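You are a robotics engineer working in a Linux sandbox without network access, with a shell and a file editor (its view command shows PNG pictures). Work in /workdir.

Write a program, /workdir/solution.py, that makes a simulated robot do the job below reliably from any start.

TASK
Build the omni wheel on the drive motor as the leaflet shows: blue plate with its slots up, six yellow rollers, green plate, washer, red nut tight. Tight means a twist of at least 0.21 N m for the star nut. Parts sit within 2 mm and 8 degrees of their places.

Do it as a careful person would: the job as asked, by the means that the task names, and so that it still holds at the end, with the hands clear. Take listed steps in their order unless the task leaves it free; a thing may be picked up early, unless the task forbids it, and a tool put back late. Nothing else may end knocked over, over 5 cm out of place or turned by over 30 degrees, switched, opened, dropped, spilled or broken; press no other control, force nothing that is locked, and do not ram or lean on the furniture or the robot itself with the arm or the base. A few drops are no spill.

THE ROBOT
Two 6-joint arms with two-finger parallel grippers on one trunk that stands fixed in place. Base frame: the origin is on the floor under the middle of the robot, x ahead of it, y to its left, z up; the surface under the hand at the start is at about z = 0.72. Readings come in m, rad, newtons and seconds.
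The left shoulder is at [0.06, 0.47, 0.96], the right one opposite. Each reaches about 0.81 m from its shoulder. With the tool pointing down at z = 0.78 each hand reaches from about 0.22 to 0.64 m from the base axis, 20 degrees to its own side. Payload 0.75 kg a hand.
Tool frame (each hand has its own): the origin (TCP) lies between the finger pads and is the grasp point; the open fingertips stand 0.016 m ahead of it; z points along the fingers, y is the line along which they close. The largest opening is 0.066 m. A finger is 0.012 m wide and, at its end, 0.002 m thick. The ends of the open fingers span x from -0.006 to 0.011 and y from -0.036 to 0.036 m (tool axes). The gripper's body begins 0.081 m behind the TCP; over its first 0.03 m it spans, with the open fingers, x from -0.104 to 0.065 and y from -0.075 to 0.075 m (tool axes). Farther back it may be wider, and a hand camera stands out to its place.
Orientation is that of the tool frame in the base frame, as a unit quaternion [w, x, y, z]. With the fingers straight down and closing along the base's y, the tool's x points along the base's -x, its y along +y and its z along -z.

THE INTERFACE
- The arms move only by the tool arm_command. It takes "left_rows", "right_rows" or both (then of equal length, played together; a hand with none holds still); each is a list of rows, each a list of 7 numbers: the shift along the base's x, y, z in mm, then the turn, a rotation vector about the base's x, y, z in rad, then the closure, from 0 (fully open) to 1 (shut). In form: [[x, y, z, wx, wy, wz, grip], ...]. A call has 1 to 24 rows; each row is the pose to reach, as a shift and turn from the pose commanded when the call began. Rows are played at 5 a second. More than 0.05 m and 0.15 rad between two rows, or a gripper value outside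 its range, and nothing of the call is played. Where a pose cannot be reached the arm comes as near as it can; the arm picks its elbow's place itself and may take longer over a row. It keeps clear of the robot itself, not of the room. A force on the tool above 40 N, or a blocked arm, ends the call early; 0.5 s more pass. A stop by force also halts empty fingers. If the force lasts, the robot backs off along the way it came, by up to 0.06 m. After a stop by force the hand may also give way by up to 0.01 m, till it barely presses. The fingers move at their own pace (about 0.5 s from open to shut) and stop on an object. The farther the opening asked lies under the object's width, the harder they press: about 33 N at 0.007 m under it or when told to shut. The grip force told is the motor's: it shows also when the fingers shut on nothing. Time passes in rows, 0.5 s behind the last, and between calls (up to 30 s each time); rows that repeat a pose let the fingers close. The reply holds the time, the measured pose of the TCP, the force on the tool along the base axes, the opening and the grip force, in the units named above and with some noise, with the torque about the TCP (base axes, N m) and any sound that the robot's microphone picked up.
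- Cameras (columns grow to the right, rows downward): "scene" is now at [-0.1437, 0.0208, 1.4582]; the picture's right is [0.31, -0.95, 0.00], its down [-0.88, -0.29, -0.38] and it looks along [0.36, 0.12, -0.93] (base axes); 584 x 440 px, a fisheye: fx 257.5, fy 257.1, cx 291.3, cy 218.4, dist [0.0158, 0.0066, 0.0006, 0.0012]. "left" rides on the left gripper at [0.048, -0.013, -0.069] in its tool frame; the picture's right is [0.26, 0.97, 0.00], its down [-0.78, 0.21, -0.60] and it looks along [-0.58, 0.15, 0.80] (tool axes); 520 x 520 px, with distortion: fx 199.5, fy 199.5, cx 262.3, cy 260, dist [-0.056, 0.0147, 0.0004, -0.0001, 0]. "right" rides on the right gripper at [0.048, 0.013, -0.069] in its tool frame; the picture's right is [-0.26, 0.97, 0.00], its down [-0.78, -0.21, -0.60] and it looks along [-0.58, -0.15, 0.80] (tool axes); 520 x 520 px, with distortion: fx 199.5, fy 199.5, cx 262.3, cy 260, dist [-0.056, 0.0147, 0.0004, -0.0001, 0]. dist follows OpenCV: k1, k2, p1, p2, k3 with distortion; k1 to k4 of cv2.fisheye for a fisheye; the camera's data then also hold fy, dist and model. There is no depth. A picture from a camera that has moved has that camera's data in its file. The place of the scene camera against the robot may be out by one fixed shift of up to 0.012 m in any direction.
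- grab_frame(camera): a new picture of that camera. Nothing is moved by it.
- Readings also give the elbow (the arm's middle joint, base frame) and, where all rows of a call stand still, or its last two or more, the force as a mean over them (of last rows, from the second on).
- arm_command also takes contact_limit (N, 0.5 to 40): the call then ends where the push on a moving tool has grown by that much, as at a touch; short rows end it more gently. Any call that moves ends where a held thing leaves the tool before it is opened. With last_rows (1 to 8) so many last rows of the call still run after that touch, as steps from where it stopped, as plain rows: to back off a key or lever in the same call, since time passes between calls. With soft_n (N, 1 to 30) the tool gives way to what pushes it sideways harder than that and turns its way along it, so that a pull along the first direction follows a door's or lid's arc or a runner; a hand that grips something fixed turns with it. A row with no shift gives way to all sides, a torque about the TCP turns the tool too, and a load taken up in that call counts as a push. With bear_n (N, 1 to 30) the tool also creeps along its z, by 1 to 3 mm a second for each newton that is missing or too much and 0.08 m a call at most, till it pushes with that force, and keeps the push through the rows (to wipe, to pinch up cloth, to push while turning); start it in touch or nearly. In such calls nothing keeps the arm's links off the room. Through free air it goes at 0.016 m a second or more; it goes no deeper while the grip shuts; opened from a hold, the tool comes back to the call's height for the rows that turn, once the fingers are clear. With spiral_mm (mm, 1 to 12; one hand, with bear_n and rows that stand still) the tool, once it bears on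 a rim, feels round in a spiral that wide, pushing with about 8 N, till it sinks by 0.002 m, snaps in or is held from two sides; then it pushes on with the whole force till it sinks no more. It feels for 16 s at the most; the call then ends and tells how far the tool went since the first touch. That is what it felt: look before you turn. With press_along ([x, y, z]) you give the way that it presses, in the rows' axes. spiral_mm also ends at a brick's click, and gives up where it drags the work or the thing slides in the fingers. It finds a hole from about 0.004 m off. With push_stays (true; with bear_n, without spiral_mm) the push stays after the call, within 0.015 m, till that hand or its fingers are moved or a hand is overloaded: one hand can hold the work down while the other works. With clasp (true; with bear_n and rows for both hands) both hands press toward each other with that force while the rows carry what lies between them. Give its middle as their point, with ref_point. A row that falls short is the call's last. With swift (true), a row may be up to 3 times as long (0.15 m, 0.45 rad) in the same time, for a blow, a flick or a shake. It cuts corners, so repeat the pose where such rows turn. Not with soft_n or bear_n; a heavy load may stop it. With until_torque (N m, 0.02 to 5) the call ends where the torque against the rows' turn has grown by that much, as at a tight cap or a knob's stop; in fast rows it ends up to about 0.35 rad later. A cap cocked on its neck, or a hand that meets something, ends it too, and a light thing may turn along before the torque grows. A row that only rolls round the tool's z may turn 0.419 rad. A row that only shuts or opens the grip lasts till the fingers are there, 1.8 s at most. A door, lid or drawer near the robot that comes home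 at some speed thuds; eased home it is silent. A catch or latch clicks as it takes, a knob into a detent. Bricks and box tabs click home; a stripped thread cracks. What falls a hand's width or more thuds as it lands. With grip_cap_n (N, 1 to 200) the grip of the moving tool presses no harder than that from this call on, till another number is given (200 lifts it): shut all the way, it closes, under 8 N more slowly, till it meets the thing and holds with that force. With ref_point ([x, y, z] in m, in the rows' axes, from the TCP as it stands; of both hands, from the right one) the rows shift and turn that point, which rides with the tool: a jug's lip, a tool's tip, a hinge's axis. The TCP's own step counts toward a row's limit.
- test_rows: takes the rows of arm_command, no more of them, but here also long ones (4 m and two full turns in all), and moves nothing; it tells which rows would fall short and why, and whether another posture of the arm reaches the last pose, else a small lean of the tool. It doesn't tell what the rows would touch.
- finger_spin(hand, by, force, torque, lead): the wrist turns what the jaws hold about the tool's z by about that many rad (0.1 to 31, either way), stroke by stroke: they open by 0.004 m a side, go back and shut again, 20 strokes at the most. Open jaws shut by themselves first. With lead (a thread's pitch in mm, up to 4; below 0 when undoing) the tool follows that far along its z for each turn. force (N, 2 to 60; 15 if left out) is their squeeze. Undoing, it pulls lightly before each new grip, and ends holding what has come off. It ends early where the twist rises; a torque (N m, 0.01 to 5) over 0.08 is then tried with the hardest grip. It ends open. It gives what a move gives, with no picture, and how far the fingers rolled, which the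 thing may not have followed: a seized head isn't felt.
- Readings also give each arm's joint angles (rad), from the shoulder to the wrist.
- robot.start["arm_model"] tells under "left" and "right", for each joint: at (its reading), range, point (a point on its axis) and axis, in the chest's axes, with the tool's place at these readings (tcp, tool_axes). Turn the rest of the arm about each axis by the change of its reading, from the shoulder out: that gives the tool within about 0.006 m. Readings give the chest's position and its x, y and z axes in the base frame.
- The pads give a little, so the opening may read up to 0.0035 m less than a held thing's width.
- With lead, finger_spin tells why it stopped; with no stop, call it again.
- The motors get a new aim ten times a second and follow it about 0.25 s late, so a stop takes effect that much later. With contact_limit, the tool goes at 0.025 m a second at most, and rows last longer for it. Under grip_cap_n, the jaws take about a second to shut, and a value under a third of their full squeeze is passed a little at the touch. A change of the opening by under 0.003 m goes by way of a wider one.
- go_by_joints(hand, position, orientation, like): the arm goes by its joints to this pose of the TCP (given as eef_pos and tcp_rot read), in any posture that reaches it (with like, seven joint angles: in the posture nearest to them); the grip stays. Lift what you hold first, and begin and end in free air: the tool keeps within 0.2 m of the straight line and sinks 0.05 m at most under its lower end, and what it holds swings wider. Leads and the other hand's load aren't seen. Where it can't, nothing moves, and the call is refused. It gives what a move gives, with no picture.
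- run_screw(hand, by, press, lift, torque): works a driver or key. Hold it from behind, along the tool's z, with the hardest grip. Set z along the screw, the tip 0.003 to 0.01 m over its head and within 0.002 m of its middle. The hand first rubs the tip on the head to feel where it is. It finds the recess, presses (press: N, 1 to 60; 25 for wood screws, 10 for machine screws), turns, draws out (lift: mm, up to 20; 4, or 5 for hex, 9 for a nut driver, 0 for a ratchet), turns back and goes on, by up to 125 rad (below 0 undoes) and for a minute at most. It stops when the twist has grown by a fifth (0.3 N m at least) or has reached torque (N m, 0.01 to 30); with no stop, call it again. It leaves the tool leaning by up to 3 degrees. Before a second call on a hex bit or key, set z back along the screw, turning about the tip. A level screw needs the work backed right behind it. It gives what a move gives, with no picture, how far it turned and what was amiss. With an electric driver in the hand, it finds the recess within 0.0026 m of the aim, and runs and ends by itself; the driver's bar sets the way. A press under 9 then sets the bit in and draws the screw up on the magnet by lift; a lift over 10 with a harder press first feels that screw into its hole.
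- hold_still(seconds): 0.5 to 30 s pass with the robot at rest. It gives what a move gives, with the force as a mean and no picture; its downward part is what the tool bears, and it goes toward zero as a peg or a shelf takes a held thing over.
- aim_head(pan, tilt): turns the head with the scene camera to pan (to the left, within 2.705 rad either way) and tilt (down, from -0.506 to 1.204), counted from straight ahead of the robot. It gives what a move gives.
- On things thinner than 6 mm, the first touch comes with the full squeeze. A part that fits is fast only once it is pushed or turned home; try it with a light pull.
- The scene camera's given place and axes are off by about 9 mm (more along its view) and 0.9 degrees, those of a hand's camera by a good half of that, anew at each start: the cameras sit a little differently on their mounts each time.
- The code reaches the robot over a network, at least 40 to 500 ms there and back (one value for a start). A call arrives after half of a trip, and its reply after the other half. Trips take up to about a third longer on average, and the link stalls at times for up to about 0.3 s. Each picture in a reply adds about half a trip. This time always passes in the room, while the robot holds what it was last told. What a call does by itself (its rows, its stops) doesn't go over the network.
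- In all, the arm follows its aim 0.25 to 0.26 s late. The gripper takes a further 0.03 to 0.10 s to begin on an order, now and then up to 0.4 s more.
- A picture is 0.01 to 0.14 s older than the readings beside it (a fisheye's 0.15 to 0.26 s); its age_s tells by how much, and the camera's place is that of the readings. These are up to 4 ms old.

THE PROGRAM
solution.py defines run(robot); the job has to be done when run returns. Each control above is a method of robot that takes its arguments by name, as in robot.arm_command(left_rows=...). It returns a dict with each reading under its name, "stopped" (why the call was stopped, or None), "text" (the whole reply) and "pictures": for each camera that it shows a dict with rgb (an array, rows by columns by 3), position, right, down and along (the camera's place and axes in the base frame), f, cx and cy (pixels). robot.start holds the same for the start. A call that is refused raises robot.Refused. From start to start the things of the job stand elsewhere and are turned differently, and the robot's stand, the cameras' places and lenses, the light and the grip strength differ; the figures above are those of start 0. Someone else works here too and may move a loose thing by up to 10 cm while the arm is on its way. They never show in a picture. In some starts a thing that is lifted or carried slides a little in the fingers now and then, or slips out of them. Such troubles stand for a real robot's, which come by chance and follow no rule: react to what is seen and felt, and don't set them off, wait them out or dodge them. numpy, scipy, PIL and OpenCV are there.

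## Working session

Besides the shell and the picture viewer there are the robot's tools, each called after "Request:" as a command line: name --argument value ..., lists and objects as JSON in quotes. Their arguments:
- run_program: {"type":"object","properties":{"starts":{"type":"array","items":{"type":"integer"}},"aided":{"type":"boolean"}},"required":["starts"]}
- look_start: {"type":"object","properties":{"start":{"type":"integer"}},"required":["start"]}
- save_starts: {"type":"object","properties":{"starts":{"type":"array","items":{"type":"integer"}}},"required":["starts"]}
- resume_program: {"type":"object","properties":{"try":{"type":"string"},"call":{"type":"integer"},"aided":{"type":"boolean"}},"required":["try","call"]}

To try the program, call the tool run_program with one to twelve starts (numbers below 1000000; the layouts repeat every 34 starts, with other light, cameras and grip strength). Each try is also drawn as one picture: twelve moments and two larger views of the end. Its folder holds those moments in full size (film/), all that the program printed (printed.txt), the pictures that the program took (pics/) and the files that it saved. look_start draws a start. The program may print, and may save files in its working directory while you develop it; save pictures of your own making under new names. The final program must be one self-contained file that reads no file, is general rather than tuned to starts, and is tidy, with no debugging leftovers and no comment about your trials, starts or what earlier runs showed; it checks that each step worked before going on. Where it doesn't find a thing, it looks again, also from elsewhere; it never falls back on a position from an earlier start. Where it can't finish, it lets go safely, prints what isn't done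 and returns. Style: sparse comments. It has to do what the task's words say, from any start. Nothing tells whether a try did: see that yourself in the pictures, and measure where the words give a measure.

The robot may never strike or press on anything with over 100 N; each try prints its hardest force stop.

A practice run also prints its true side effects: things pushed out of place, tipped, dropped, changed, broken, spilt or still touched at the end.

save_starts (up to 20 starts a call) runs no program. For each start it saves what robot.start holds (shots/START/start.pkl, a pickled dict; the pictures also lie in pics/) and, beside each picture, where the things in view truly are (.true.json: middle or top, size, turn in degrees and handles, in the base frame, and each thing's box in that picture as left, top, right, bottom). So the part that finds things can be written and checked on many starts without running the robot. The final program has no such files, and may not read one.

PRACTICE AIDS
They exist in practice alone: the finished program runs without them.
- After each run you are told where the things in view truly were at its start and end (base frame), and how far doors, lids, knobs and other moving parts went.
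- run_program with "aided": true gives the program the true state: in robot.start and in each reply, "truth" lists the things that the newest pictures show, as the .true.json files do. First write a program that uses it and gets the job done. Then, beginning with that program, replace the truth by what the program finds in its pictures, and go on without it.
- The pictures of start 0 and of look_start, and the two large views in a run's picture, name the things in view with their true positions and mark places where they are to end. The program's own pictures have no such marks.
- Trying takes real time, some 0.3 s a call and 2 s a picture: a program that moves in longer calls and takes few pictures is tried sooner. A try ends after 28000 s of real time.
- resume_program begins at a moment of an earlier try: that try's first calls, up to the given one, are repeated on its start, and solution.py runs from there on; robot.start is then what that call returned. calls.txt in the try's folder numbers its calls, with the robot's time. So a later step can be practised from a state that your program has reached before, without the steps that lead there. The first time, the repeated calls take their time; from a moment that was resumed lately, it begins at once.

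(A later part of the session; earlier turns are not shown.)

```bash
cd /workdir && cat src/e_arm.py
```

```text
# ---------------------------------------------------------------- arms

def rx(a):
    c, s = np.cos(a), np.sin(a)
    return np.array([[1.0, 0, 0], [0, c, -s], [0, s, c]])


def ry(a):
    c, s = np.cos(a), np.sin(a)
    return np.array([[c, 0, s], [0, 1.0, 0], [-s, 0, c]])


DOWN = np.diag([-1.0, 1.0, -1.0])
AHEAD = ry(np.pi / 2)


def facing(yaw, lean=0.0, side=0.0):
    """Fingers down, the camera looking along yaw; lean tips them that way, side to the left of it."""
    return rz(yaw) @ ry(-lean) @ rx(side) @ DOWN


class Chain:
    """Kinematics of one arm. The angles are signed as for the right arm."""

    def __init__(self, model, chest):
        points = np.array(model["point"])
        self.shoulder = points[1] + chest
        upper = points[3] - points[1]
        self.upper = np.linalg.norm(upper)
        self.fore = np.linalg.norm(points[5] - points[3])
        self.hand = np.linalg.norm(model["tcp"] - points[5])
        self.crook = np.arcsin(upper @ np.cross(model["axis"][1], UP) / self.upper) - model["at"][1]
        mirror = np.sign(model["axis"][0][2])
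        self.signs = np.array([mirror, 1, 1, mirror, 1, mirror])
        self.limits = np.array(model["range"])[[0, 1, 3, 4, 5, 6]]
        self.offset, self.stand, self.ahead = np.zeros(6), np.eye(3), AHEAD
        turned = self.fk(np.array(model["at"])[[0, 1, 3, 4, 5, 6]] * self.signs)[:3, :3]
        self.ahead = AHEAD @ rot(rotvec(turned.T @ np.transpose(model["tool_axes"])))

    def frames(self, q):
        """The tool's pose, and each joint's axis and a point on it."""
        q = q + self.offset
        A = self.stand @ rz(q[0])
        elbow = self.shoulder + self.upper * (A @ ry(q[1] + self.crook))[:, 2]
        B = A @ ry(q[1] + q[2] - np.pi / 2)
        wrist = elbow + self.fore * B[:, 0]
        C = B @ rx(q[3]) @ ry(q[4])
        T = pose(wrist + self.hand * C[:, 0], C @ rx(q[5]) @ self.ahead)
        return (T, np.array([A[:, 2], A[:, 1], A[:, 1], B[:, 0], C[:, 1], C[:, 0]]),
                np.array([self.shoulder, self.shoulder, elbow, wrist, wrist, wrist]))

    def fk(self, q):
        return self.frames(q)[0]

    def jacobian(self, q):
        T, axes, points = self.frames(q)
        return np.c_[np.cross(axes, T[:3, 3] - points), axes].T

    def sag(self, q):
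        """How far gravity pulls each joint from its aim."""
        T, axes, points = self.frames(q)
        weight = points[3] + np.array([[0], [0.25], [0.25], [1], [1], [0]]) * (T[:3, 3] - points[3])
        return (np.cross(weight - points, -UP) * axes).sum(1) * [0, 0.040, 0.030, 0.06, 0.022, 0]

    def ik(self, T):
        """Joint angles for a pose, elbow up and wrist bent down; None beyond the reach."""
        w = (T[:3, 3] - self.hand * T[:3, :3] @ self.ahead[0] - self.shoulder) @ self.stand
        far = np.linalg.norm(w)
        bend = (far ** 2 - self.upper ** 2 - self.fore ** 2) / (2 * self.upper * self.fore)
        if abs(bend) > 1:
            return None
        bend = np.arccos(bend)
        q0 = heading(w)
        q1 = (np.arctan2(np.hypot(w[0], w[1]), w[2]) - self.crook
              - np.arctan2(self.fore * np.sin(bend), self.upper + self.fore * np.cos(bend)))
        q2 = bend + self.crook
        M = (self.stand @ rz(q0) @ ry(q1 + q2 - np.pi / 2)).T @ T[:3, :3] @ self.ahead.T
        return np.array([q0, q1, q2, np.arctan2(M[1, 0], -M[2, 0]), np.arccos(np.clip(M[0, 0], -1, 1)),
                         np.arctan2(M[0, 1], M[0, 2])]) - self.offset

    def ease(self, q):
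        """Room in rad to the nearest limit, stretched elbow or straight wrist."""
        if q is None:
            return -1.0
        return min((q - self.limits[:, 0]).min(), (self.limits[:, 1] - q).min(), q[2] - self.crook - 0.2, q[4] - 0.2)


class Interrupted(Exception):
    """A move ended early."""


class Arm:
    """Moves one arm to a fraction of a millimetre by leading each joint through its friction.

    A joint sticks while its aim is within some play around it; the middle and the
    half width of that play are learnt from the moves."""

    WIDE = 0.066
    PLAY = np.array([4, 10.5, 8, 3, 1.5, 3]) * 1e-3

    def __init__(self, robot, name):
        self.robot, self.name = robot, name
        self.chain = Chain(robot.start["arm_model"][name], np.array(robot.start["chest position"]))
        self.play = np.r_[np.zeros(6), self.PLAY]
        self.doubt = np.diag(np.r_[np.full(6, 0.003), 0.3 * self.PLAY] ** 2)
        self.closure = 0.0
        self.read(robot.start)
        self.sent = self.q.copy()
        self.mount = inv(self.chain.fk(self.q)) @ View(robot.start["pictures"][name]).T
        self.true = copy.deepcopy(self.chain)
        self.held = self.grip = None

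    def read(self, reply):
        q = np.array(reply[self.name + "_joint angles"])[[0, 1, 3, 4, 5, 6]] * self.chain.signs
        told = pose(reply[self.name + "_eef_pos"], Rotation.from_quat(np.roll(reply[self.name + "_tcp_rot"], -1)).as_matrix())
        trust = np.array([12, 12, 12, 1.5, 1.5, 1.5])
        J = trust[:, None] * self.chain.jacobian(q)
        self.q = q + np.linalg.solve(J.T @ J + np.eye(6), J.T @ (trust * gap(self.chain.fk(q), told)))
        self.opening = reply[self.name + "_opening"]
        self.squeeze = reply[self.name + "_grip_force"]
        self.reply = reply

    def tool(self):
        return self.true.fk(self.q)

    def middle(self, q):
        return self.play[:6] - self.chain.sag(q)

    def send(self, aims, **options):
        """Plays joint aims as rows."""
        poses = [self.chain.fk(self.sent)]
        for T in map(self.chain.fk, aims):
            d = gap(poses[-1], T)
            n = 1 + int(max(np.linalg.norm(d[:3]) / 0.048, np.linalg.norm(d[3:]) / 0.145))
            poses += [nudged(poses[-1], d * (i + 1) / n) for i in range(n)]
        for i in range(0, len(poses) - 1, 24):
            rows = np.array([gap(poses[i], T) for T in poses[i + 1:i + 25]])
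            self.play_rows(rows, **options)
        self.sent = np.array(aims[-1])

    def play_rows(self, rows, **options):
        rows = np.round(rows * [1e3, 1e3, 1e3, 1, 1, 1], 7)
        rows = np.c_[rows, np.full(len(rows), self.closure)]
        self.read(self.robot.arm_command(**{self.name + "_rows": rows.tolist()}, **options))
        if rows[:, 3:6].any():
            # The tool's commanded turn is met only to a few thousandths of a radian, anew each time.
            spread = 0.003 * np.linalg.pinv(self.chain.jacobian(self.q), 0.01)[:, 3:]
            self.doubt[:6, :6] += spread @ spread.T
        if self.reply["stopped"]:
            self.sent = self.q.copy()
            self.doubt[:6, :6] += np.diag(self.PLAY ** 2)
            raise Interrupted(self.reply["stopped"])

    def jump(self, T):
        """Goes to a pose by the robot's own joint move, which also pins down the commanded pose."""
        x, y, z, w = Rotation.from_matrix(T[:3, :3]).as_quat().tolist()
        self.read(self.robot.go_by_joints(hand=self.name, position=T[:3, 3].tolist(), orientation=[w, x, y, z]))
        self.sent = self.chain.ik(T)

    def learn(self, before, way):
        """Takes in where the joints came to rest, having last been led this way."""
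        travel = np.abs(self.q - before)
        drift = 0.0002 + 0.004 * min(travel.max(), 0.5)
        self.doubt += drift ** 2 * np.diag(np.r_[0.3, 1, 1, 0.3, 0.3, 0.3, np.full(6, 0.05)])
        for j in range(6):
            slack = self.sent[j] - self.q[j] - self.middle(self.q)[j]
            if abs(slack) > self.play[6 + j]:
                side = np.sign(slack)
            elif way[j] and ((self.q[j] - before[j]) * way[j] > 0.0015 or travel[j] > 0.03):
                side = way[j]
            else:
                continue
            h = np.eye(12)[j] + side * np.eye(12)[6 + j]
            gain = self.doubt @ h / (h @ self.doubt @ h + 0.0009 ** 2)
            self.play += gain * (slack - side * self.play[6 + j])
            self.play[6:] = np.clip(self.play[6:], 0.3 * self.PLAY, 2.5 * self.PLAY)
            self.doubt -= np.outer(gain, h @ self.doubt)

    def follow(self, path, free=True, settle=0, **options):
        """Takes the joints through these angles; free says that nothing is touched on the way."""
        before, last, way, aims = self.q, self.q, np.zeros(6), []
        for q in path:
            way = np.where(np.abs(q - last) > 2e-4, np.sign(q - last), way)
            if not aims:
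                aims.append(last + self.middle(last) + self.play[6:] * way)
            aims.append(q + self.middle(q) + self.play[6:] * way)
            last = q
        self.send(aims + aims[-1:] * settle, **options)
        L("follow", self, path[-1])
        if free:
            self.learn(before, way)

    def angles(self, T):
        q = self.true.ik(T)
        if self.chain.ease(q) < -0.1:
            raise Interrupted("out of reach")
        return q

    def line(self, poses, pace):
        """Joint angles along straight lines through these true poses of the tool."""
        path = []
        for A, B in zip([self.tool()] + poses, poses):
            d = gap(A, B)
            n = 1 + int(max(np.linalg.norm(d[:3]) / pace, np.linalg.norm(d[3:]) / 0.06))
            path += [self.angles(nudged(A, d * (i + 1) / n)) for i in range(n)]
        return path

    def glide(self, *poses, pace=0.008, free=True):
        self.follow(self.line(list(poses), pace), free)

    def slide(self, goal, point, lax=0.06, free=True):
        """Takes a point of the tool to the goal without commanding a turn, which is the most exact way.

        The higher lax is, the greater a miss is put up with rather than turning a joint back."""
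        step, start = goal - apply(self.tool(), point), self.chain.fk(self.sent)
        aim = self.chain.ik(shifted(start, step))
        if aim is None:
            raise Interrupted("out of reach")
        q = self.q + aim - self.sent
        end = self.true.fk(q)
        J = lever(end[:3, 3], apply(end, point)) @ self.true.jacobian(q)
        miss = np.r_[apply(end, point) - goal, 0, 0, 0]
        per_shift = np.linalg.inv(self.chain.jacobian(aim))[:, :3]
        slack, load = aim - self.q - self.middle(q), self.sent - self.q - self.middle(self.q)
        low, high = np.minimum(-self.play[6:], load), np.maximum(self.play[6:], load)
        grid, extra = np.mgrid[-1:1:21j, -1:1:21j, -1:1:21j].reshape(3, -1).T * [2.5, 8, 5] @ rz(q[0]).T * MM, 0
        for scale in (1, 0.2, 0.04):
            extras = extra + scale * grid
            pull = slack + extras @ per_shift.T
            moved = pull - np.clip(pull, low, high)
            off = (miss + (self.q + moved - q) @ J.T) * [1, 1, 0.5, 0.02, 0.02, 0.02]
            best = np.argmin((off ** 2).sum(1) + ((lax * extras) ** 2).sum(1))
            extra = extras[best]
        aim, before = self.chain.ik(shifted(start, step + extra)), self.q
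        if aim is None:
            raise Interrupted("out of reach")
        n = 1 + int(np.linalg.norm(step) / 0.004)
        self.play_rows(np.outer(np.minimum(np.arange(1, n + 2) / n, 1), np.r_[step + extra, 0, 0, 0]))
        self.sent = aim
        L("slide", self, before, moved[best], step, extra, apply(self.tool(), point) - goal)
        if free:
            self.learn(before, np.sign(moved[best]))

    def slant(self, T):
        """The drift per height of a descent to T that leaves the most room for correcting it.

        Neither the shoulder nor the elbow should have to turn back on the way."""
        q = self.angles(T)
        rates = np.linalg.inv(self.true.jacobian(q))[1:3, :3]
        outward = flat(q[0])
        bounds = (rates @ UP) / (rates @ outward)
        drift = (max([-0.3, *bounds[bounds < 0]]) + min([0.3, *bounds[bounds >= 0]])) / 2
        return -outward * np.clip(drift, -0.12, 0.12)

    def land(self, aim, point, gate, look, within):
        """Comes down till a point of the tool is where it would be at the pose aim().

        From gate mm above it, look() may still change the aim."""
        def above(up):
            return shifted(aim(), MM * (up * UP + min(up, 10) * self.slant(aim())))

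        def miss(up):
            return gap(self.tool() @ pose(point), above(up) @ pose(point))

        for attempt in range(5):
            self.glide(above(gate + 14), above(gate + 6), pace=0.0045)
            self.slide(apply(above(gate), point), point, 0.15)
            look()
            L("gate", mmdeg(miss(gate)))
            if np.linalg.norm(miss(gate)[:2]) > 3 * MM or np.linalg.norm(miss(gate)[3:]) > 0.035:
                continue
            self.slide(apply(above(0.4 * gate), point), point, 0.12)
            for lax in (0.07, 0.04, 0.04):
                self.slide(apply(aim(), point), point, lax)
                if np.linalg.norm(miss(0)[:3] * [1, 1, 0.4]) < within * (1 + attempt / 3):
                    L("landed", mmdeg(miss(0)))
                    return
        raise Interrupted("the arm doesn't come to its aim")

    def rest(self):
        self.read(self.robot.hold_still(seconds=0.5))

    def divide(self, a, b, step):
        """Joint angles from a to b, a row apart."""
        poses = [self.chain.fk(q) for q in np.linspace(a, b, 9)]
        rate = max(max(np.linalg.norm(d[:3]) / step, np.linalg.norm(d[3:]) / 0.12)
                   for d in map(gap, poses, poses[1:]))
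        return list(np.linspace(a, b, 2 + int(8 * rate))[1:])

    def jaws(self, width, **options):
        closure = float(np.clip(1 - width / self.WIDE, 0, 1))
        if closure != self.closure:
            self.closure = closure
            self.play_rows(np.zeros((2, 6)), **options)
```

```bash
cd /workdir && cat src/f_parts.py src/g_room.py src/h_gauge.py src/i_scene.py
```

```text
# ---------------------------------------------------------------- the parts (sizes in mm)

# The middle of the fingers' end edges in the tool's frame, and half their length.
TIP, TIP_HALF = np.array([3.6, 0, 16.16]) * MM, 4.85 * MM
LEANS = np.array([-15, 0, 8, 16, 23, 29, 35, 40]) * DEG


def finger_section(h):
    """Corners of a finger h mm above its end; y counts outward from where it grips."""
    return [[x, y, 16.16 - h] for x in (-1.24 - 0.363 * h, 8.43 + 0.198 * h) for y in (0.1 * h, 1.62 + 0.451 * h)]


def finger_pieces():
    base = [[x, y, z] for x, z in ((-20, -72), (20, -72), (-26, -55), (27.5, -55), (27.5, -48), (19.5, -38), (-21, -38))
            for y in (0.1 * (16 - z), 28)]
    return [np.array(finger_section(0) + finger_section(66)) * MM, np.array(base) * MM]


def fingers(opening):
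    one = [piece + [0, opening / 2, 0] for piece in finger_pieces()]
    return Shape(one + [piece * [1, -1, 1] for piece in one], 1.2 * MM, lambda x, y, z: z > np.where(x > 0, -8, -33))


class Grip:
    """A way to hold a part; T is the tool's pose in the part's frame.

    The fingers reach down from the height top to low, and their ends lie by ahead beyond the part's middle.
    A grip that isn't final only serves to bring the part nearer."""

    def __init__(self, yaw, lean, ahead, top, low, width, opening, final=True):
        R = facing(yaw, lean)
        tip = rz(yaw) @ [ahead * MM, 0, low * MM + TIP_HALF * abs(np.sin(lean))]
        self.T = pose(tip - R @ TIP, R)
        self.depth, self.width, self.opening, self.final = (top - low) * MM, width * MM, opening * MM, final


class Kind:
    """A kind of part. Its origin lies `rest` above what it stands on; it looks the same every `period`."""

    def __init__(self, name, colour, pieces, rest, radius, height, period, grips=(), spacing=0.8, keep=None):
        self.name, self.colour, self.period, self.grips = name, colour, period, grips
        self.shape = Shape(pieces, spacing * MM, keep, colour is None)
        self.rest, self.radius, self.height = rest * MM, radius * MM, height * MM
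        self.twins = [pose(R=rz(a)) for a in np.arange(0, 6.28, period or 15 * DEG)]
        self.turns = np.arange(0, period - 0.01, period / 12) if period else np.zeros(1)


def motor_pieces():
    shaft = np.vstack([prism(hexagon(5.95), 80.15, 104), prism(hexagon(5), 104.9, 104.9)])
    bolts = [prism(ring(3.87, 12) + at, 6.45, 10.9) for at in square(41.4)]
    return [prism(square(50), 0, 6.3), prism(square(1) * [25.7, 25.2], 6.45, 28.5),
            lathe([(17.1, 28.5), (17.1, 42)]), lathe([(18.4, 42), (18.4, 67.9)]), lathe([(13.9, 75.1), (13.9, 80)]),
            shaft, lathe([(3.8, 104.9), (3.8, 123.8), (2.8, 124.8)], 16)] + bolts


def nut_pieces():
    a = np.linspace(-0.5, 0.5, 11) * SIXTH
    side, top = (np.vstack([(r + 1.5 * np.cos(6 * a))[:, None] * np.c_[np.cos(a), np.sin(a)], [0, 0]])
                 for r in (14.8, 13.8))
    return sixfold([np.vstack([prism(side, 14.8, 24), prism(top, 25, 25)])]) + [lathe([(9.8, 0), (9.8, 15.8)], 24)]


def washer_pieces():
    inner, outer = ring(4.6, 24), ring(12.5, 24)
    return [prism([inner[k - 1], inner[k], outer[k - 1], outer[k]], 0, 5) for k in range(24)]


MOTOR = Kind("motor", None, motor_pieces(), 0, 70, 125, None, spacing=1.2)
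BLUE = Kind("blue plate", "blue", sixfold([hex_sector(6.6, 22.56, -8.85, 0), post(22.56, 11.9, 42.5, -8.85, 0)]),
            8.85, 42.5, 9, SIXTH, [Grip(90 * DEG, a, 5.5 * np.tan(a), 0, -7.3, 45.1, 56) for a in LEANS])
GREEN = Kind("green plate", "green", [prism(hexagon(22.69, SIXTH / 2), 0, 3.5), lathe([(12.2, 0), (12.2, 16)], 24)]
             + sixfold([post(22.69, 11.8, 42.5, 0, 3.5)]), 0, 42.5, 16, SIXTH,
             [Grip(yaw * DEG, a, 4 * np.tan(a), 16, 6, 24.4, 36) for a in LEANS for yaw in (0, 20, 40)])
ROLLER = Kind("roller", "yellow", [lathe([(10.5 - 2.3 * s * s, 11.18 * s) for s in np.linspace(-1, 1, 9)])
                                   @ ry(np.pi / 2).T], 10.5, 15.5, 21, np.pi,
              [Grip(90 * DEG, 0, 0, 10.5, 3.3, 22.4, 30)] + [Grip(0, a, 5 * np.tan(a), 10.5, -4, 21, 31, False) for a in LEANS[1::2]])
ROLLER.twins = [T @ pose(R=rx(a)) for T in ROLLER.twins for a in np.arange(0, 6.28, 7.5 * DEG)]
WASHER = Kind("washer", None, washer_pieces(), 0, 12.5, 5, None,
              [Grip(0, a, np.clip(8 * a, -1.8, 1.8), 5, 0.7, 25, 35) for a in LEANS], keep=lambda x, y, z: z > 4.9)
NUT = Kind("nut", "red", nut_pieces(), 0, 16.3, 25, SIXTH, [Grip(0, a, 5 * np.tan(a), 25, 15, 27.5, 41) for a in LEANS])

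COLLAR_TOP, HEX_TOP, SHAFT_TOP = 80 * MM, 105 * MM, 125 * MM
POCKET, AXLE_DEPTH = 34 * MM, 2.5 * MM


# ---------------------------------------------------------------- keeping clear

def lattice(xs, ys, zs, pad):
    return np.array([[x, y, z, pad] for x in xs for y in ys for z in zs]) * MM


def finger_points():
    rows = [lattice([25], [8, 26], [-51], 4)]
    for h in (0, 2, 4, 7, 10, 14, 18, 23, 29, 36, 44, 54, 66, 78):
        (x0, y0, z), *_, (x1, y1, _) = finger_section(min(h, 60))
        rows.append(lattice(np.linspace(x0, x1, 5), np.linspace(y0, y1, 2 + h // 20), [16.16 - h], 0.05 * h))
    return np.vstack(rows)


# Rows of x, y, z and a radius, in the tool's frame.
FINGER = finger_points()
GRIPPER = np.vstack([lattice([-16, 16], np.linspace(-69, 69, 11), [-82, -102], 15),
                     lattice([-40, -60], [-15, 15], [-110, -125], 15),
                     lattice([-80], [-16, 0, 16], [-87, -125], 15),
                     lattice([-98], [-16, 0, 16], [-96, -112], 15),
                     lattice([35, 56], [-13, 13], [-72, -85], 17),
                     lattice([0], [0], [-125, -150, -175, -200], 45)])

LEAFLET_FACE = pose((-0.096, 0, 0), ry(0.505))
# Wall, window sill and leaflet, from the place on the table under the leaflet's middle.
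FURNITURE = Shape([box((98, -1500, -500), (600, 1500, 1500)), box((38, -570, 255), (300, 1500, 330)),
                   apply(LEAFLET_FACE, box((-3, -214, -20), (200, 214, 306)))], 1.0)
SLAB = Shape([box((-2000, -2000, -300), (2000, 2000, 0))], 1.0)
CRUISE = 30 * MM


def hand_points(opening, kind=None, T=None):
    """The hand as points, with a part of some kind held at pose T."""
    one = FINGER + [0, opening / 2, 0, 0]
    load = apply(T, kind.shape.points[::len(kind.shape.points) // 70]) if kind else np.zeros((0, 3))
    return np.vstack([GRIPPER, one, one * [1, -1, 1, 1], np.c_[load, np.zeros(len(load))]])


def arm_points(chain, q, hand):
    T, _, joints = chain.frames(q)
    fore = np.c_[np.linspace(joints[2], joints[3], 8), np.full(8, 0.04)]
    return np.vstack([np.c_[apply(T, hand[:, :3]), hand[:, 3]], fore])


def clearance(points, obstacles):
    """How far the points stay from the obstacles, pairs of shape and pose; 30 mm is as good as more."""
    rows = points.reshape(-1, 4)
    room = np.full(len(rows), 0.03)
    for shape, T in obstacles:
        near = np.linalg.norm(rows[:, :3] - T[:3, 3], axis=1) - rows[:, 3] < shape.size + 0.03
        if near.any():
            room[near] = np.minimum(room[near], shape.depth(apply(inv(T), rows[near, :3])) - rows[near, 3])
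    return room.reshape(points.shape[:-1]).min(-1)


def route(chain, q0, q1, hand, obstacles, room=0.014):
    """Joint angles to pass on a clear way from q0 to q1, or None."""
    obstacles = obstacles + [(SLAB, pose(UP * (TABLE + CRUISE)))]
    ends = [(points, clearance(points, obstacles)) for points in (arm_points(chain, q, hand) for q in (q0, q1))]

    def drawn_back(q, back, up):
        T = chain.fk(q)
        inward = unit((chain.shoulder - T[:3, 3]) * [1, 1, 0])
        return chain.ik(shifted(T, up * UP + back * inward))

    def clear(a, b):
        n = 2 + int(np.abs(b - a) @ [60, 60, 40, 20, 20, 10])
        points = np.array([arm_points(chain, q, hand) for q in np.linspace(a, b, n)])
        # Close to either end the way may be as narrow as it is there.
        need = room
        for end, slack in ends:
            away = np.linalg.norm(points[:, :, :3] - end[:, :3], axis=-1).max(1)
            need = np.minimum(need, min(slack, room) - 0.001 + 0.1 * away)
        return (clearance(points, obstacles) >= need).all()

    offs = [(0, 0), (0, 0.03), (0.03, 0.05), (0.0, 0.08), (0.06, 0.08), (0.05, 0.14), (0.12, 0.06), (0.12, 0.14),
            (0.2, 0.17)]
    stops = []
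    for q in (q0, q1):
        near = [(np.hypot(*off), drawn_back(q, *off) if any(off) else q) for off in offs]
        stops.append([(cost, s) for cost, s in near if cost == 0 or chain.ease(s) > -0.05 and clear(q, s)])
    for _, a, b in sorted(((c0 + c1, a, b) for c0, a in stops[0] for c1, b in stops[1]), key=lambda w: w[0]):
        if clear(a, b):
            return [a, b, q1]
    return None


def easiest(arm, poses, hand, obstacles, rise=0.0, most_lean=43 * DEG):
    """The strain and the index of the least awkward of some poses of the tool, each reached from above."""
    ranked = []
    for i, T in enumerate(poses):
        lean = np.arccos(np.clip(-T[2, 2], -1, 1))
        if lean < most_lean:
            qs = [arm.true.ik(shifted(T, s * rise * UP)) for s in ((0, 0.15, 0.45, 1) if rise else (0,))]
            ease = min(map(arm.chain.ease, qs))
            if ease > 0.08:
                ranked.append((2 * lean ** 2 + 0.35 / ease, i, qs))
    best = (np.inf, None)
    for strain, i, qs in sorted(ranked):
        if strain >= best[0]:
            break
        points = np.array([arm_points(arm.true, q, hand) for q in qs])
        # Boards and things not yet seen are lower than this.
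        body = (points[0, :len(GRIPPER)] @ [0, 0, 1, -1]).min() - TABLE - 0.018
        room = min(clearance(points, obstacles).min(), body)
        if room > 0.3 * MM and points[0, :, 2].min() > TABLE - 0.5 * MM:
            best = min(best, (strain + 0.003 / (room + 0.001), i))
    return best


# ---------------------------------------------------------------- where things truly are

class Thing:
    """A part at pose T: in the base frame, or in the tool's frame of the arm that holds it."""

    def __init__(self, kind, T):
        self.kind, self.T, self.holder = kind, T, None

    def place(self):
        return self.holder.tool() @ self.T if self.holder else self.T


class Gauge:
    """A Kalman filter over the poses of things and the errors of the arms.

    An arm's errors are its joints' offsets, its camera's mount and its stand."""

    ERRORS = np.array([12, 8, 8, 45, 30, 45] + [5, 5, 5, 7, 7, 7] + [4, 4, 2, 5, 5, 1]) * 1e-3
    WANDER = np.array([1, 1.5, 1.5, 2, 2, 2]) * 1e-3

    def __init__(self, arms):
        self.arms, self.things = list(arms), []
        self.P = np.diag(np.tile(self.ERRORS, len(self.arms)) ** 2)
        self.lens = {arm.name: arm.mount for arm in self.arms}
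        self.seen_at = {arm.name: arm.q for arm in self.arms}

    def slot(self, thing):
        first = 18 * len(self.arms) + 6 * self.things.index(thing)
        return slice(first, first + 6)

    def forget(self, thing):
        if thing in self.things:
            keep = np.delete(np.arange(len(self.P)), self.slot(thing))
            self.P = self.P[np.ix_(keep, keep)]
            self.things.remove(thing)

    def expect(self, thing, spread, along=np.zeros(3)):
        """Starts a thing afresh, with these standard deviations in mm and mrad, and one more along a line."""
        self.forget(thing)
        self.things.append(thing)
        self.P = np.pad(self.P, (0, 6))
        self.P[-6:-3, -6:-3] = np.outer(along, along)
        self.loosen(thing, spread)

    def loosen(self, thing, spread):
        self.P[self.slot(thing), self.slot(thing)] += np.diag((np.array(spread) * 1e-3) ** 2)

    def tie(self, thing, other, spread):
        """Starts a thing afresh that sits on another."""
        self.expect(thing, spread)
        J = np.eye(len(self.P))
        J[self.slot(thing), self.slot(other)] = lever(other.T[:3, 3], thing.T[:3, 3])
        self.P = J @ self.P @ J.T

    def camera(self, arm):
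        return arm.tool() @ self.lens[arm.name]

    def take(self, arm, picture):
        view = View(picture)
        first = 18 * self.arms.index(arm)
        travel = np.abs(arm.q - self.seen_at[arm.name]).max()
        self.P[first:first + 6, first:first + 6] += np.diag(self.WANDER ** 2 * min(travel, 1.0) + 1e-4 ** 2)
        self.seen_at[arm.name] = arm.q
        view.arm, view.T = arm, self.camera(arm)
        view.fingers = fingers(arm.opening)
        return view

    def predict(self, arm, thing):
        """A thing's pose in the camera's frame, and its Jacobian; no thing means the fingers."""
        tool, axes, points = arm.true.frames(arm.q)
        camera = tool @ self.lens[arm.name]
        place = thing.place() if thing else tool
        at, first = place[:3, 3], 18 * self.arms.index(arm)
        from_tool = np.kron(np.eye(2), tool[:3, :3])
        J = np.zeros((6, len(self.P)))
        J[:, first + 6:first + 12] = -lever(camera[:3, 3], at) @ from_tool
        if thing and thing.holder:
            J[:, self.slot(thing)] = from_tool
        elif thing:
            J[:, self.slot(thing)] = np.eye(6)
            J[:, first:first + 6] = -np.c_[np.cross(axes, at - points), axes].T
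            J[:, first + 12:first + 18] = -lever(points[0], at)
        return inv(camera) @ place, np.kron(np.eye(2), camera[:3, :3].T) @ J

    def update(self, J, info, pull):
        gain = self.P @ J.T @ np.linalg.inv(np.eye(len(J)) + info @ J @ self.P @ J.T)
        step = gain @ pull
        self.P -= gain @ info @ J @ self.P
        self.P = (self.P + self.P.T) / 2
        for arm, d in zip(self.arms, step[:18 * len(self.arms)].reshape(-1, 18)):
            arm.true.offset = arm.true.offset + d[:6]
            self.lens[arm.name] = nudged(self.lens[arm.name], d[6:12])
            arm.true.shoulder = arm.true.shoulder + d[12:15]
            arm.true.stand = rot(d[15:]) @ arm.true.stand
        for thing in self.things:
            thing.T = nudged(thing.T, step[self.slot(thing)])

    def settle(self, thing, z, spread):
        """Takes in that a thing's origin is at the height z."""
        J = np.eye(len(self.P))[self.slot(thing)][2:3]
        self.update(J, np.array([[spread ** -2]]), np.array([(z - thing.T[2, 3]) / spread ** 2]))

    def in_the_way(self, view, thing):
        """Shapes that may hide a thing, with their poses in the camera's frame."""
        back = inv(self.camera(view.arm))
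        near = [t for t in self.things if t is not thing and (
            t.holder is view.arm or np.linalg.norm(t.place()[:2, 3] - thing.place()[:2, 3]) < 0.12)]
        return [(view.fingers, inv(self.lens[view.arm.name]))] + [(t.kind.shape, back @ t.place()) for t in near]

    def in_sight(self, view, thing):
        """The share of a thing's outline that nothing known hides."""
        T, shape = self.predict(view.arm, thing)[0], thing.kind.shape
        if T[2, 3] < 0.02 or np.linalg.norm(T[:3, 3]) > 0.3 or not view.inside(view.project(T[:3, 3]), 40):
            return 0.0
        return len(outline(view, shape, T, self.in_the_way(view, thing))[0]) / max(len(outline(view, shape, T)[0]), 1)

    def match(self, view, thing, turns=(0.0,)):
        """Fits a thing, or the fingers, around where it is expected, without taking the result in."""
        T, J = self.predict(view.arm, thing)
        far = np.linalg.norm(T[:3, 3])
        shape, colour = (thing.kind.shape, thing.kind.colour) if thing else (view.fingers, None)
        others = self.in_the_way(view, thing) if thing else ()
        # What no picture tells better: the edges' bias, above all along the line of sight.
        floor = np.diag([(0.0006 * far) ** 2] * 3 + [0.003 ** 2] * 3)
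        floor[:3, :3] += 0.004 ** 2 * np.outer(T[:3, 3], T[:3, 3])
        spread = J @ self.P @ J.T + floor
        across = np.eye(3) - np.outer(T[:3, 3], T[:3, 3]) / far ** 2
        blur = np.sqrt(np.linalg.eigvalsh(across @ spread[:3, :3] @ across)[-1]) * view.f[0] / far
        starts, spans = [T], (3, 2, 2)
        if thing is None and blur > 1:
            starts, spans = [shift_dark_shape(view, shape, T)], (5, 4, 3, 2, 2)
        elif blur > 1 or len(turns) > 1:
            up = view.T[2, :3]
            tries = [slide_outline(view, shape, nudged(T, np.r_[0, 0, 0, a * up]), colour, others, min(3 * blur + 1, 45))
                     for a in turns]
            starts, spans = [t for _, t in sorted(tries, key=lambda t: -t[0])[:3]], (5, 4, 3, 2, 2)
        firm = np.linalg.inv(spread)
        fit = max((fit_shape(view, shape, start, colour, others, (T, firm), spans) for start in starts),
                  key=lambda f: f.share)
        d = gap(T, fit.T)
        soften = np.linalg.inv(np.eye(6) + fit.info @ floor)
        fit.J, fit.odd = J, d @ firm @ d
        fit.info, fit.pull = soften @ fit.info, soften @ (fit.info + firm) @ d
        L("fit", view, thing, fit, d, blur)
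        return fit

    def measure(self, view, thing, share=0.55, turns=(0.0,)):
        """Looks for a thing where it is expected; says whether it was found there."""
        fit = self.match(view, thing, turns)
        if fit.share < share or fit.count < 7 or fit.odd > 40:
            return False
        self.update(fit.J, fit.info, fit.pull)
        view.T = self.camera(view.arm)
        return True


# ---------------------------------------------------------------- finding things

LEAFLET = Shape([box((0, -210, 0), (1, 210, 300))], 4 * MM, creases=True)
LEAFLET_ROOM = Shape([box((-2, -216, -2), (1, 216, 310))], 0.1)
# Coloured drawings on the leaflet: mm to the right of its middle, and up from its lower edge.
DRAWINGS = {"blue": [(-49, 216), (-18, 254)],
            "yellow": [(87, 254), (-194, 26), (-111, 26), (177, 60), (117, 60)],
            "green": [(152, 218), (186, 251), (-153, 22), (48, 95)],
            "red": [(-16, 123), (-51, 91), (48, 113), (147, 60)]}
BESIDE_LEAFLET = np.array([-0.085, -0.287, 0])


def find_station(view):
    """The pose on the table under the leaflet's middle, and a score for it from 0 to 1."""
    spots = [(cv2.GaussianBlur(cv2.dilate(view.colour(name), np.ones((3, 3))), (0, 0), 1.5),
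              apply(LEAFLET_FACE, np.array([(0, -u, v) for u, v in at]) * MM)) for name, at in DRAWINGS.items()]
    feet = np.stack(np.meshgrid(np.arange(0.3, 0.85, 0.008), np.arange(-0.5, 0.9, 0.008), [TABLE]), -1).reshape(-1, 1, 3)
    best = (0.0, None)
    for yaw in np.arange(-12, 13, 3) * DEG:
        score = sum(np.sqrt(view.sample(image, view.pixels(feet + at @ rz(yaw).T))).mean(1) for image, at in spots) / 4
        best = max(best, (score.max(), pose(feet[score.argmax(), 0], rz(yaw))), key=lambda b: b[0])
    score, station = best
    if station is None:
        return None, 0.0
    T = inv(view.T) @ station @ LEAFLET_FACE
    back = np.kron(np.eye(2), view.T[:3, :3].T)
    firm = back @ np.diag(np.array([0.03, 0.02, 0.02, 0.012, 0.012, 0.05]) ** -2) @ back.T
    station = view.T @ fit_shape(view, LEAFLET, T, None, (), (T, firm), (5, 4, 3, 2, 2)).T @ inv(LEAFLET_FACE)
    return pose(station[:3, 3], rz(heading(station[:3, 0]))), score


def find_motor(view, station):
    """The motor's pose from the head's picture, and a score for it."""
    score, T = max((slide_outline(view, MOTOR.shape, inv(view.T) @ station @ pose(BESIDE_LEAFLET, rz(a * DEG)),
                                  None, (), 14) for a in range(-8, 9, 4)), key=lambda t: t[0])
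    T = view.T @ T
    middle = view.on_level(view.pixels(apply(T, [[0, 0, 0.03]])), TABLE + 0.03)[0]
    return pose(np.r_[middle[:2], TABLE], rz(heading(T[:3, 0]))), score


def on_table(station, X, margin=0.0):
    x, y = np.moveaxis(apply(inv(station), X)[..., :2], -1, 0)
    return (x > -0.31 + margin) & (x < 0.105 - margin) & (y > -0.67 + margin) & (y < 0.25 - margin)


def sightings(view, kind, station, hidden=(), strength=0.45):
    """Middles of the patches of a part's colour that lie on the table, the most like it first.

    hidden holds shapes and their poses in the base frame, where patches don't count."""
    level = TABLE + kind.height / 2 + 0.004
    image = view.colour(kind.colour)
    v, u = np.nonzero(image > strength)
    rays = view.rays(np.c_[u, v])
    X = view.on_level(np.c_[u, v], level)
    ok = on_table(station, X, -0.03)
    for shape, T in [(LEAFLET_ROOM, station @ LEAFLET_FACE), *hidden]:
        far = shape.reach_from_camera(inv(view.T) @ T, rays[ok])
        ok[ok] = far > np.linalg.norm(X[ok] - view.T[:3, 3], axis=1) + 0.004
    mask = np.zeros(image.shape, np.uint8)
    mask[v[ok], u[ok]] = 1
    labels = ndimage.label(cv2.dilate(mask, np.ones((3, 3))))[0][v[ok], u[ok]]
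    X, found = X[ok], []
    # Each pixel's share of the area as seen from the front.
    area = ((X - view.T[:3, 3]) ** 2).sum(1) / view.f.prod() * (1 if view.fisheye else rays[ok, 2] ** 3)
    whole = min(1.7 * kind.radius ** 2, 2600 * MM ** 2)
    for label in np.unique(labels):
        points, size = X[labels == label], area[labels == label].sum() / whole
        if size < 0.15:
            continue
        count = int(np.clip(round(size + 0.1), 1, 6)) if kind is ROLLER else 1
        along = np.linalg.svd(points - points.mean(0), full_matrices=False)[2][0]
        for part in np.array_split(points[np.argsort(points @ along)], count):
            found.append((abs(np.log(size / count)), part.mean(0)))
    return [p for _, p in sorted(found, key=lambda f: f[0])]




def washer_sightings(view, station):
    """Places on the table where the picture shows a ring of the washer's size, the clearest first."""
    step, found = 0.8 * MM, []
    g = np.arange(-0.16, 0.16, step)
    x, y = np.meshgrid(g[200 - 22:200 + 23], g[200 - 22:200 + 23])
    r = np.hypot(x, y)
    rings = [np.exp(-0.5 * ((r - radius) / (0.6 * MM)) ** 2) for radius in (WASHER.radius, 4.6 * MM)]
    rings = [(w / w.sum() * np.exp(-2j * np.arctan2(y, x))).astype(np.complex64) for w in rings]
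    for level in TABLE + np.array([5, 15, 24]) * MM:
        X = view.on_level(view.size * [0.5, 0.38], level) + np.dstack([*np.meshgrid(g, g), np.zeros((len(g),) * 2)])
        uv = view.pixels(X)
        image = cv2.GaussianBlur(np.log(view.sample(view.rgb, uv) + 30), (0, 0), 0.9)
        dy, dx = np.gradient(image, axis=(0, 1))
        # Edge directions doubled, so that dark on light counts as light on dark does.
        edges = ((dx + 1j * dy) ** 2).sum(-1)
        edges = (edges / (np.abs(edges) + 0.04 ** 2)).astype(np.complex64)
        outer, inner = (cv2.filter2D(edges.real, -1, w.real) - cv2.filter2D(edges.imag, -1, w.imag) for w in rings)
        score = np.minimum(outer, inner) * view.inside(uv, 10) * on_table(station, X)
        peaks = np.argwhere((score == ndimage.maximum_filter(score, 25)) & (score > 0.2))
        found += [(score[i, j] + outer[i, j], X[i, j] - WASHER.height / 2 * UP) for i, j in peaks]
    L("rings", [(round(float(s), 2), p.round(3)) for s, p in sorted(found, key=lambda f: -f[0])[:6]])
    return [p for _, p in sorted(found, key=lambda f: -f[0])[:4]]
```

```bash
cd /workdir && cat src/k_job.py
```

```text
# ---------------------------------------------------------------- the job

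HOVER = 38 * MM
RELAY = 25.0


class Trouble(Exception):
    """A step didn't work out."""


class Seat:
    """A place for a part: the pose T on a base thing, or in the base frame.

    The part touches nothing above the height brink; at those in probes the robot feels whether it
    still follows. The fingers stay above the height floor, counted like these in mm from the seat."""

    def __init__(self, base, T, brink, probes=(), floor=-100):
        self.base, self.T, self.floor = base, T, floor * MM
        self.brink, self.hover, self.probes = brink * MM, (brink + 29) * MM, np.array(probes) * MM

    def place(self):
        return self.base.T @ self.T if self.base else self.T

    def tool(self, grip, up=0.0):
        """The tool's pose, grip being that in the part's frame."""
        place = self.place()
        T = place @ grip
        lowest = apply(T, TIP)[2] - TIP_HALF * abs(T[2, 0]) - 0.015 * abs(T[2, 1])
        return shifted(T, max(up, place[2, 3] + self.floor + 0.6 * MM - lowest) * UP)


class Job:
    def __init__(self, robot):
        self.robot = robot
        self.arms = [Arm(robot, name) for name in HANDS]
        self.gauge = Gauge(self.arms)
        self.station = self.motor = self.active = self.clear = None
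        self.head_shift = np.zeros(3)
        self.margin = 0.02
        self.loose, self.built, self.leads = [], [], {}

    # ------------------------------------------------------------ getting about

    def obstacles(self, *without):
        return [(FURNITURE, self.station)] + [(t.kind.shape, t.T) for t in self.gauge.things
                                              if not t.holder and t not in without]

    def hand(self, arm, margin=0.0):
        load = (arm.held.kind, arm.held.T) if arm.held else ()
        return hand_points(arm.opening, *load) + [0, 0, 0, margin + self.margin]

    @staticmethod
    def home(arm):
        return arm.chain.ik(pose((0.27, arm.chain.shoulder[1], 1.0), facing(0)))

    def travel(self, arm, q):
        if self.active is not arm:
            self.park()
        self.active = arm
        way = route(arm.true, arm.q, q, self.hand(arm), self.obstacles())
        if way is None:
            raise Trouble("there is no clear way")
        arm.follow([s for a, b in zip([arm.q] + way, way) if a is not b for s in arm.divide(a, b, 0.04)], settle=2)
        self.clear = arm.tool()[2, 3]

    def park(self):
        if self.active:
            self.travel(self.active, self.home(self.active))
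        self.active = None

    def nearest(self, p):
        return min(self.arms, key=lambda arm: max(np.linalg.norm((p - arm.true.shoulder)[:2]), 0.55)
                   - 0.02 * (arm is self.active))

    # ------------------------------------------------------------ looking

    def picture(self, arm):
        return self.gauge.take(arm, self.robot.grab_frame(camera=arm.name)["pictures"][arm.name])

    def look_at(self, arm, p, distance=0.11, swing=0.0):
        """A picture of the point p, taken about that far from the fingers."""
        toward = heading(p - arm.true.shoulder)
        for yaws, farther in (([swing], 0), ([swing / 2], 0), ([0, -0.5, 0.5], 0), ([0, -0.5, 0.5], 0.04), ([0], 0.1)):
            turns = [facing(toward + yaw, lean) for yaw in yaws for lean in np.arange(0, 1.01, 0.125)]
            poses = [pose(p - R[:, 2] * (distance + farther), R) for R in turns]
            _, i = easiest(arm, poses, self.hand(arm, 0.008), self.obstacles(), most_lean=1.05)
            if i is not None:
                self.travel(arm, arm.angles(poses[i]))
                return self.picture(arm)
        raise Trouble("a place is out of sight")

    def overview(self, strength=0.45):
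        """Looks over the table with the head and notes where parts seem to lie."""
        self.park()
        view = View(self.robot.grab_frame(camera="scene")["pictures"]["scene"])
        if self.station is None:
            station, score = find_station(view)
            if score < 0.3:
                raise Trouble("the leaflet is not in sight")
            self.head_shift = (TABLE - station[2, 3]) * UP
            self.station = shifted(station, self.head_shift)
        view.T = shifted(view.T, self.head_shift)
        if self.motor is None:
            self.motor = Thing(MOTOR, find_motor(view, self.station)[0])
            self.gauge.expect(self.motor, [16, 16, 2, 2, 2, 60])
        self.leads = {kind: sightings(view, kind, self.station, (), strength) for kind in (BLUE, ROLLER, GREEN, NUT)}
        L("leads", {kind.name: np.round(p, 3).tolist() for kind, p in self.leads.items()})

    def tune(self, arm):
        """Learns an arm's errors from several looks at the motor."""
        seen = 0
        for distance, swing in ((0.15, 0.0), (0.11, 0.8), (0.11, -0.8), (0.2, 0.4), (0.2, -0.4), (0.13, 0.0)):
            guess = self.motor.T
            view = self.look_at(arm, guess[:3, 3] + 0.06 * UP, distance, swing)
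            if self.gauge.measure(view, self.motor, 0.66, (0.0,) if seen else np.arange(-12, 13, 3) * DEG):
                seen += 1
                if self.margin:
                    shift = (self.motor.T - guess)[:3, 3] * [1, 1, 0]
                    self.head_shift, self.station = self.head_shift + shift, shifted(self.station, shift)
                    self.leads = {kind: [p + shift for p in points] for kind, points in self.leads.items()}
                    self.margin *= seen < 2
            if seen == 3:
                return
        raise Trouble("the motor can't be made out")

    def find_again(self, view, thing):
        """Measures a thing that may have shifted a little."""
        gauge = self.gauge
        gauge.loosen(thing, [0.4, 0.4, 0.4, 12, 12, 12])
        if gauge.measure(view, thing):
            return True
        gauge.loosen(thing, [3, 3, 3, 120, 120, 120])
        return gauge.measure(view, thing, 0.6, wrap(thing.kind.turns, thing.kind.period or 1))

    def drop(self, thing):
        self.gauge.forget(thing)
        self.loose = [t for t in self.loose if t is not thing]

    def spot(self, view, washer=False):
        """Takes in all loose parts that a hand's picture shows well."""
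        for thing in self.loose:
            if self.gauge.in_sight(view, thing) > 0.7 and not self.find_again(view, thing):
                self.drop(thing)
        for kind in (BLUE, GREEN, NUT, ROLLER) + (WASHER,) * washer:
            hidden = [(view.fingers, view.arm.tool())] + [(t.kind.shape, t.T) for t in self.gauge.things]
            for p in washer_sightings(view, self.station) if kind is WASHER else sightings(view, kind, self.station, hidden):
                sight = p - view.T[:3, 3]
                thing = Thing(kind, pose(p + (kind.rest - kind.height / 2) * UP))
                if np.linalg.norm(sight) > 0.33 or self.overlaps(thing):
                    continue
                lean = 120 if kind is ROLLER else 30
                self.gauge.expect(thing, [3, 3, 3, lean, lean, 200], 0.011 * sight / sight[2])
                if self.gauge.measure(view, thing, 0.8 if kind is WASHER else 0.65, kind.turns) and not self.overlaps(thing):
                    self.loose.append(thing)
                    L("spotted", thing)
                else:
                    self.gauge.forget(thing)

    def overlaps(self, thing):
        return any(np.linalg.norm((t.T - thing.T)[:3, 3]) < t.kind.radius
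                   for t in self.loose + self.built if t is not thing)

    def lying(self, kind):
        return [t for t in self.loose if t.kind is kind]

    def follow_leads(self, kind, wanted):
        leads = self.leads.setdefault(kind, [])
        while leads and len(self.lying(kind)) < wanted:
            p = leads.pop(0)
            if all(np.linalg.norm((t.T[:3, 3] - p)[:2]) > 0.02 for t in self.lying(kind)):
                self.inspect(p, kind)

    def inspect(self, p, kind, distance=0.12):
        arm = self.nearest(p)
        arm.jaws(arm.WIDE)
        self.spot(self.look_at(arm, p, distance), kind in (BLUE, WASHER) and not self.lying(WASHER))

    def search(self, kind, wanted):
        """Looks for loose parts of a kind, ever more widely as long as none is known."""
        self.follow_leads(kind, wanted)
        for strength in (0.45, 0.15):
            if not self.lying(kind) and kind.colour:
                self.overview(strength)
                self.follow_leads(kind, wanted)
        sweep = apply(self.station, [(x, y, 0) for y in np.arange(-0.58, 0.2, 0.15) for x in (-0.22, -0.03)])
        for p in sweep:
            if self.lying(kind):
                return
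            try:
                self.inspect(p, kind, 0.17)
            except Trouble:
                continue
        if not self.lying(kind):
            raise Trouble(f"no {kind.name} is to be seen")

    # ------------------------------------------------------------ planning

    def taking(self, arm, thing, grip):
        """The strain of a grip on a thing, and the best pose of the tool for it in the thing's frame."""
        ways = [twin @ grip.T for twin in thing.kind.twins]
        strain, i = easiest(arm, [thing.T @ T for T in ways], hand_points(grip.opening), self.obstacles(thing), HOVER)
        return strain, None if i is None else ways[i]

    def placing(self, arm, seat, kind, grip, held):
        """The same for setting down a part on which the tool has the pose held; gives the part's turn."""
        hand = hand_points(grip.width + 5 * MM)
        poses = [seat.tool(twin @ held) for twin in kind.twins]
        strain, i = easiest(arm, poses, hand, self.obstacles(seat.base if kind is not NUT else None), seat.hover)
        return strain, None if i is None else kind.twins[i]

    def choose(self, things, seats):
        """The arm, thing, grip and seat to go on with."""
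        kind = things[0].kind
        best = np.full((len(things), len(seats)), 1e3)
        ways = {}
        for arm in self.arms:
            for grip in kind.grips:
                take = [self.taking(arm, thing, grip)[0] for thing in things]
                if min(take) == np.inf:
                    continue
                put = [self.placing(arm, seat, kind, grip, grip.T)[0] if grip.final else np.inf for seat in seats]
                strain = np.add.outer(take, np.minimum(put, RELAY)) + 0.3 * (arm is not self.active)
                ways.update({(i, j): (arm, things[i], grip, seats[j]) for i, j in np.argwhere(strain < best)})
                best = np.minimum(best, strain)
        pairs = [pair for pair in zip(*linear_sum_assignment(best)) if pair in ways]
        L("choose", best.round(1).tolist())
        if not pairs:
            raise Trouble(f"the {kind.name} is out of reach")

        def urgency(pair):
            arm, thing, _, seat = ways[pair]
            astray = thing.T[2, 3] > TABLE + 0.05
            return astray, best[pair] < RELAY, arm is self.active, np.linalg.norm(seat.place()[:3, 3] - arm.true.shoulder)

        return ways[max(pairs, key=urgency)]

    # ------------------------------------------------------------ handling

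    def fetch(self, arm, thing, grip):
        arm.jaws(grip.opening)
        for _ in range(4):
            _, way = self.taking(arm, thing, grip)
            if way is None:
                raise Trouble(f"the {thing.kind.name} can't be gripped that way")
            above = shifted(thing.T @ way, HOVER * UP)
            if np.abs(gap(arm.tool(), above) / np.repeat([0.004, 0.2], 3)).max() > 1:
                self.travel(arm, arm.angles(above))
            elif _:
                break
            self.look_for(arm, thing)
        else:
            raise Trouble(f"the {thing.kind.name} doesn't lie still")
        arm.land(lambda: thing.T @ way, TIP, grip.depth / MM + 3, lambda: self.look_for(arm, thing), 1.0 * MM)
        arm.jaws(0)
        L("closed", arm.opening, arm.squeeze)
        if not -5 * MM < arm.opening - grip.width < 2 * MM:
            arm.jaws(grip.opening)
            raise Trouble(f"the grip on the {thing.kind.name} failed")
        self.drop(thing)
        thing.T = inv(arm.tool()) @ thing.T
        thing.T[1, 3] = 0
        thing.holder, arm.held, arm.grip = arm, thing, grip
        self.gauge.expect(thing, [1, 0.4, 1, 30, 60, 30])
        arm.glide(shifted(arm.tool(), HOVER * UP), free=False)
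        self.look_down(arm)

    def look_for(self, arm, thing):
        view = self.picture(arm)
        if not self.find_again(view, thing):
            self.lose(thing)
            raise Trouble(f"the {thing.kind.name} is no longer where it was")
        L("seen", thing)

    def lose(self, thing):
        p = thing.place()[:3, 3]
        self.drop(thing)
        self.leads.setdefault(thing.kind, []).insert(0, np.r_[p[:2], TABLE + 0.01])

    def look_down(self, arm, seat=None):
        """Measures the part in the hand and what it is to go on."""
        view = self.picture(arm)
        if not self.find_again(view, arm.held):
            raise Trouble(f"the {arm.held.kind.name} can't be made out in the hand")
        L("held", mmdeg(min((gap(pose(), arm.held.T @ w @ arm.grip.T) for w in arm.held.kind.twins), key=lambda d: np.linalg.norm(d[3:]))), arm.held)
        if seat and seat.base:
            self.gauge.measure(view, self.motor, 0.45)
            if seat.base is not self.motor and not self.find_again(view, seat.base):
                raise Trouble(f"the {seat.base.kind.name} can't be made out")

    def lower(self, arm, seat, twin):
        """Takes the part in the hand down to its seat."""
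        thing = arm.held

        def aim(up):
            return seat.tool(twin @ inv(thing.T), up)

        self.travel(arm, arm.angles(aim(seat.hover)))
        self.look_down(arm, seat)
        arm.land(lambda: aim(seat.brink), thing.T[:3, 3], 8, lambda: self.look_down(arm, seat), 0.65 * MM)
        for up in (*seat.probes, 0):
            goal = apply(aim(up), thing.T[:3, 3])
            for _ in range(3):
                arm.slide(goal, thing.T[:3, 3], 0.2, False)
                short = thing.place()[:3, 3] - goal
                if short[2] < 0.7 * MM:
                    break
            if short[2] > 1.6 * MM:
                raise Trouble(f"the {thing.kind.name} doesn't go down")

    def let_go(self, arm, seat):
        thing = arm.held
        arm.jaws(arm.grip.width + 5 * MM)
        thing.T, thing.holder, arm.held = thing.place(), None, None
        thing.T[2, 3] = seat.place()[2, 3]
        self.gauge.tie(thing, seat.base or self.motor, [1, 1, 2, 30, 30, 40])
        self.loose.append(thing)
        arm.glide(shifted(arm.tool(), seat.hover * UP), free=False)
        arm.jaws(arm.WIDE)
        view = self.picture(arm)
        if seat.base and seat.base is not self.motor:
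            self.find_again(view, seat.base)
        if not self.find_again(view, thing):
            self.lose(thing)
            raise Trouble(f"the {thing.kind.name} is not where it was set down")
        return thing

    @staticmethod
    def sits(thing, seat):
        d = min((gap(seat.place() @ twin, thing.T) for twin in thing.kind.twins), key=lambda d: np.linalg.norm(d[3:]))
        L("sits", mmdeg(d), thing)
        return np.linalg.norm(d[:3]) < 1.9 * MM and np.linalg.norm(d[3:5]) < 0.11

    def mount(self, kind, seats):
        """Brings parts of a kind to these seats."""
        seats, seat = list(seats), None
        for _ in range(5 + 4 * len(seats)):
            L("checkpoint", self, kind, seats)
            if not seats:
                return
            try:
                arm = self.active
                if not (arm and arm.held):
                    self.search(kind, len(seats))
                    arm, thing, grip, seat = self.choose(self.lying(kind), seats)
                    L("plan", arm.name, thing, kind.grips.index(grip), seats.index(seat))
                    self.fetch(arm, thing, grip)
                    L("checkpoint", self, kind, seats)
                seat = seat or seats[0]
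                _, twin = self.placing(arm, seat, kind, arm.grip, inv(arm.held.T)) if arm.grip.final else (0, None)
                if twin is None:
                    self.relay(arm, seats)
                    continue
                self.lower(arm, seat, twin)
                thing = self.let_go(arm, seat)
                if not self.sits(thing, seat):
                    raise Trouble(f"the {kind.name} doesn't sit right")
                self.loose.remove(thing)
                self.built.append(thing)
                seats.remove(seat)
            except (Trouble, Interrupted) as trouble:
                L("trouble", trouble)
                self.recover()
        raise Trouble(f"the {kind.name} is not in its place")

    def relay(self, arm, seats):
        raise RuntimeError("relay")

    def recover(self):
        """Gets the hand clear after a step that went wrong."""
        arm = self.active
        if arm is None:
            return
        arm.rest()
        if arm.held and arm.opening < arm.grip.width - 5 * MM:
            self.lose(arm.held)
            arm.held = None
        rise = self.clear - arm.tool()[2, 3]
        if rise > 8 * MM:
            arm.glide(shifted(arm.tool(), rise * UP), free=False)

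    def begin(self):
        for arm in self.arms:
            self.gauge.measure(self.gauge.take(arm, self.robot.start["pictures"][arm.name]), None)
            arm.jump(arm.chain.fk(arm.q + [0, -0.15, 0.12, 0, 0.03, 0]))
            arm.follow(arm.divide(arm.q, self.home(arm), 0.045))
        self.robot.aim_head(pan=0, tilt=0.9)
        self.overview()
        for arm in sorted(self.arms, key=lambda a: a is self.nearest((self.leads[BLUE] or [self.motor.T[:3, 3]])[0])):
            self.tune(arm)

    def seats(self, kind):
        if kind is BLUE:
            return [Seat(self.motor, pose((COLLAR_TOP + BLUE.rest) * UP, rz(SIXTH / 2)), 26.5, (22, 12))]
        plate = self.built[0]
        if kind is ROLLER:
            return [Seat(plate, twin @ pose((POCKET, 0, -AXLE_DEPTH), rz(np.pi / 2)), 12.5, (7,), AXLE_DEPTH / MM)
                    for twin in BLUE.twins]
        if kind is GREEN:
            return [Seat(plate, pose(), 17.5, (13, 7, 3))]
        return [Seat(self.motor, pose(HEX_TOP * UP), 21.5, (16, 8), 0)]

    def build(self):
        self.begin()
        for kind in (BLUE, ROLLER, GREEN, WASHER):
            self.mount(kind, self.seats(kind))
```

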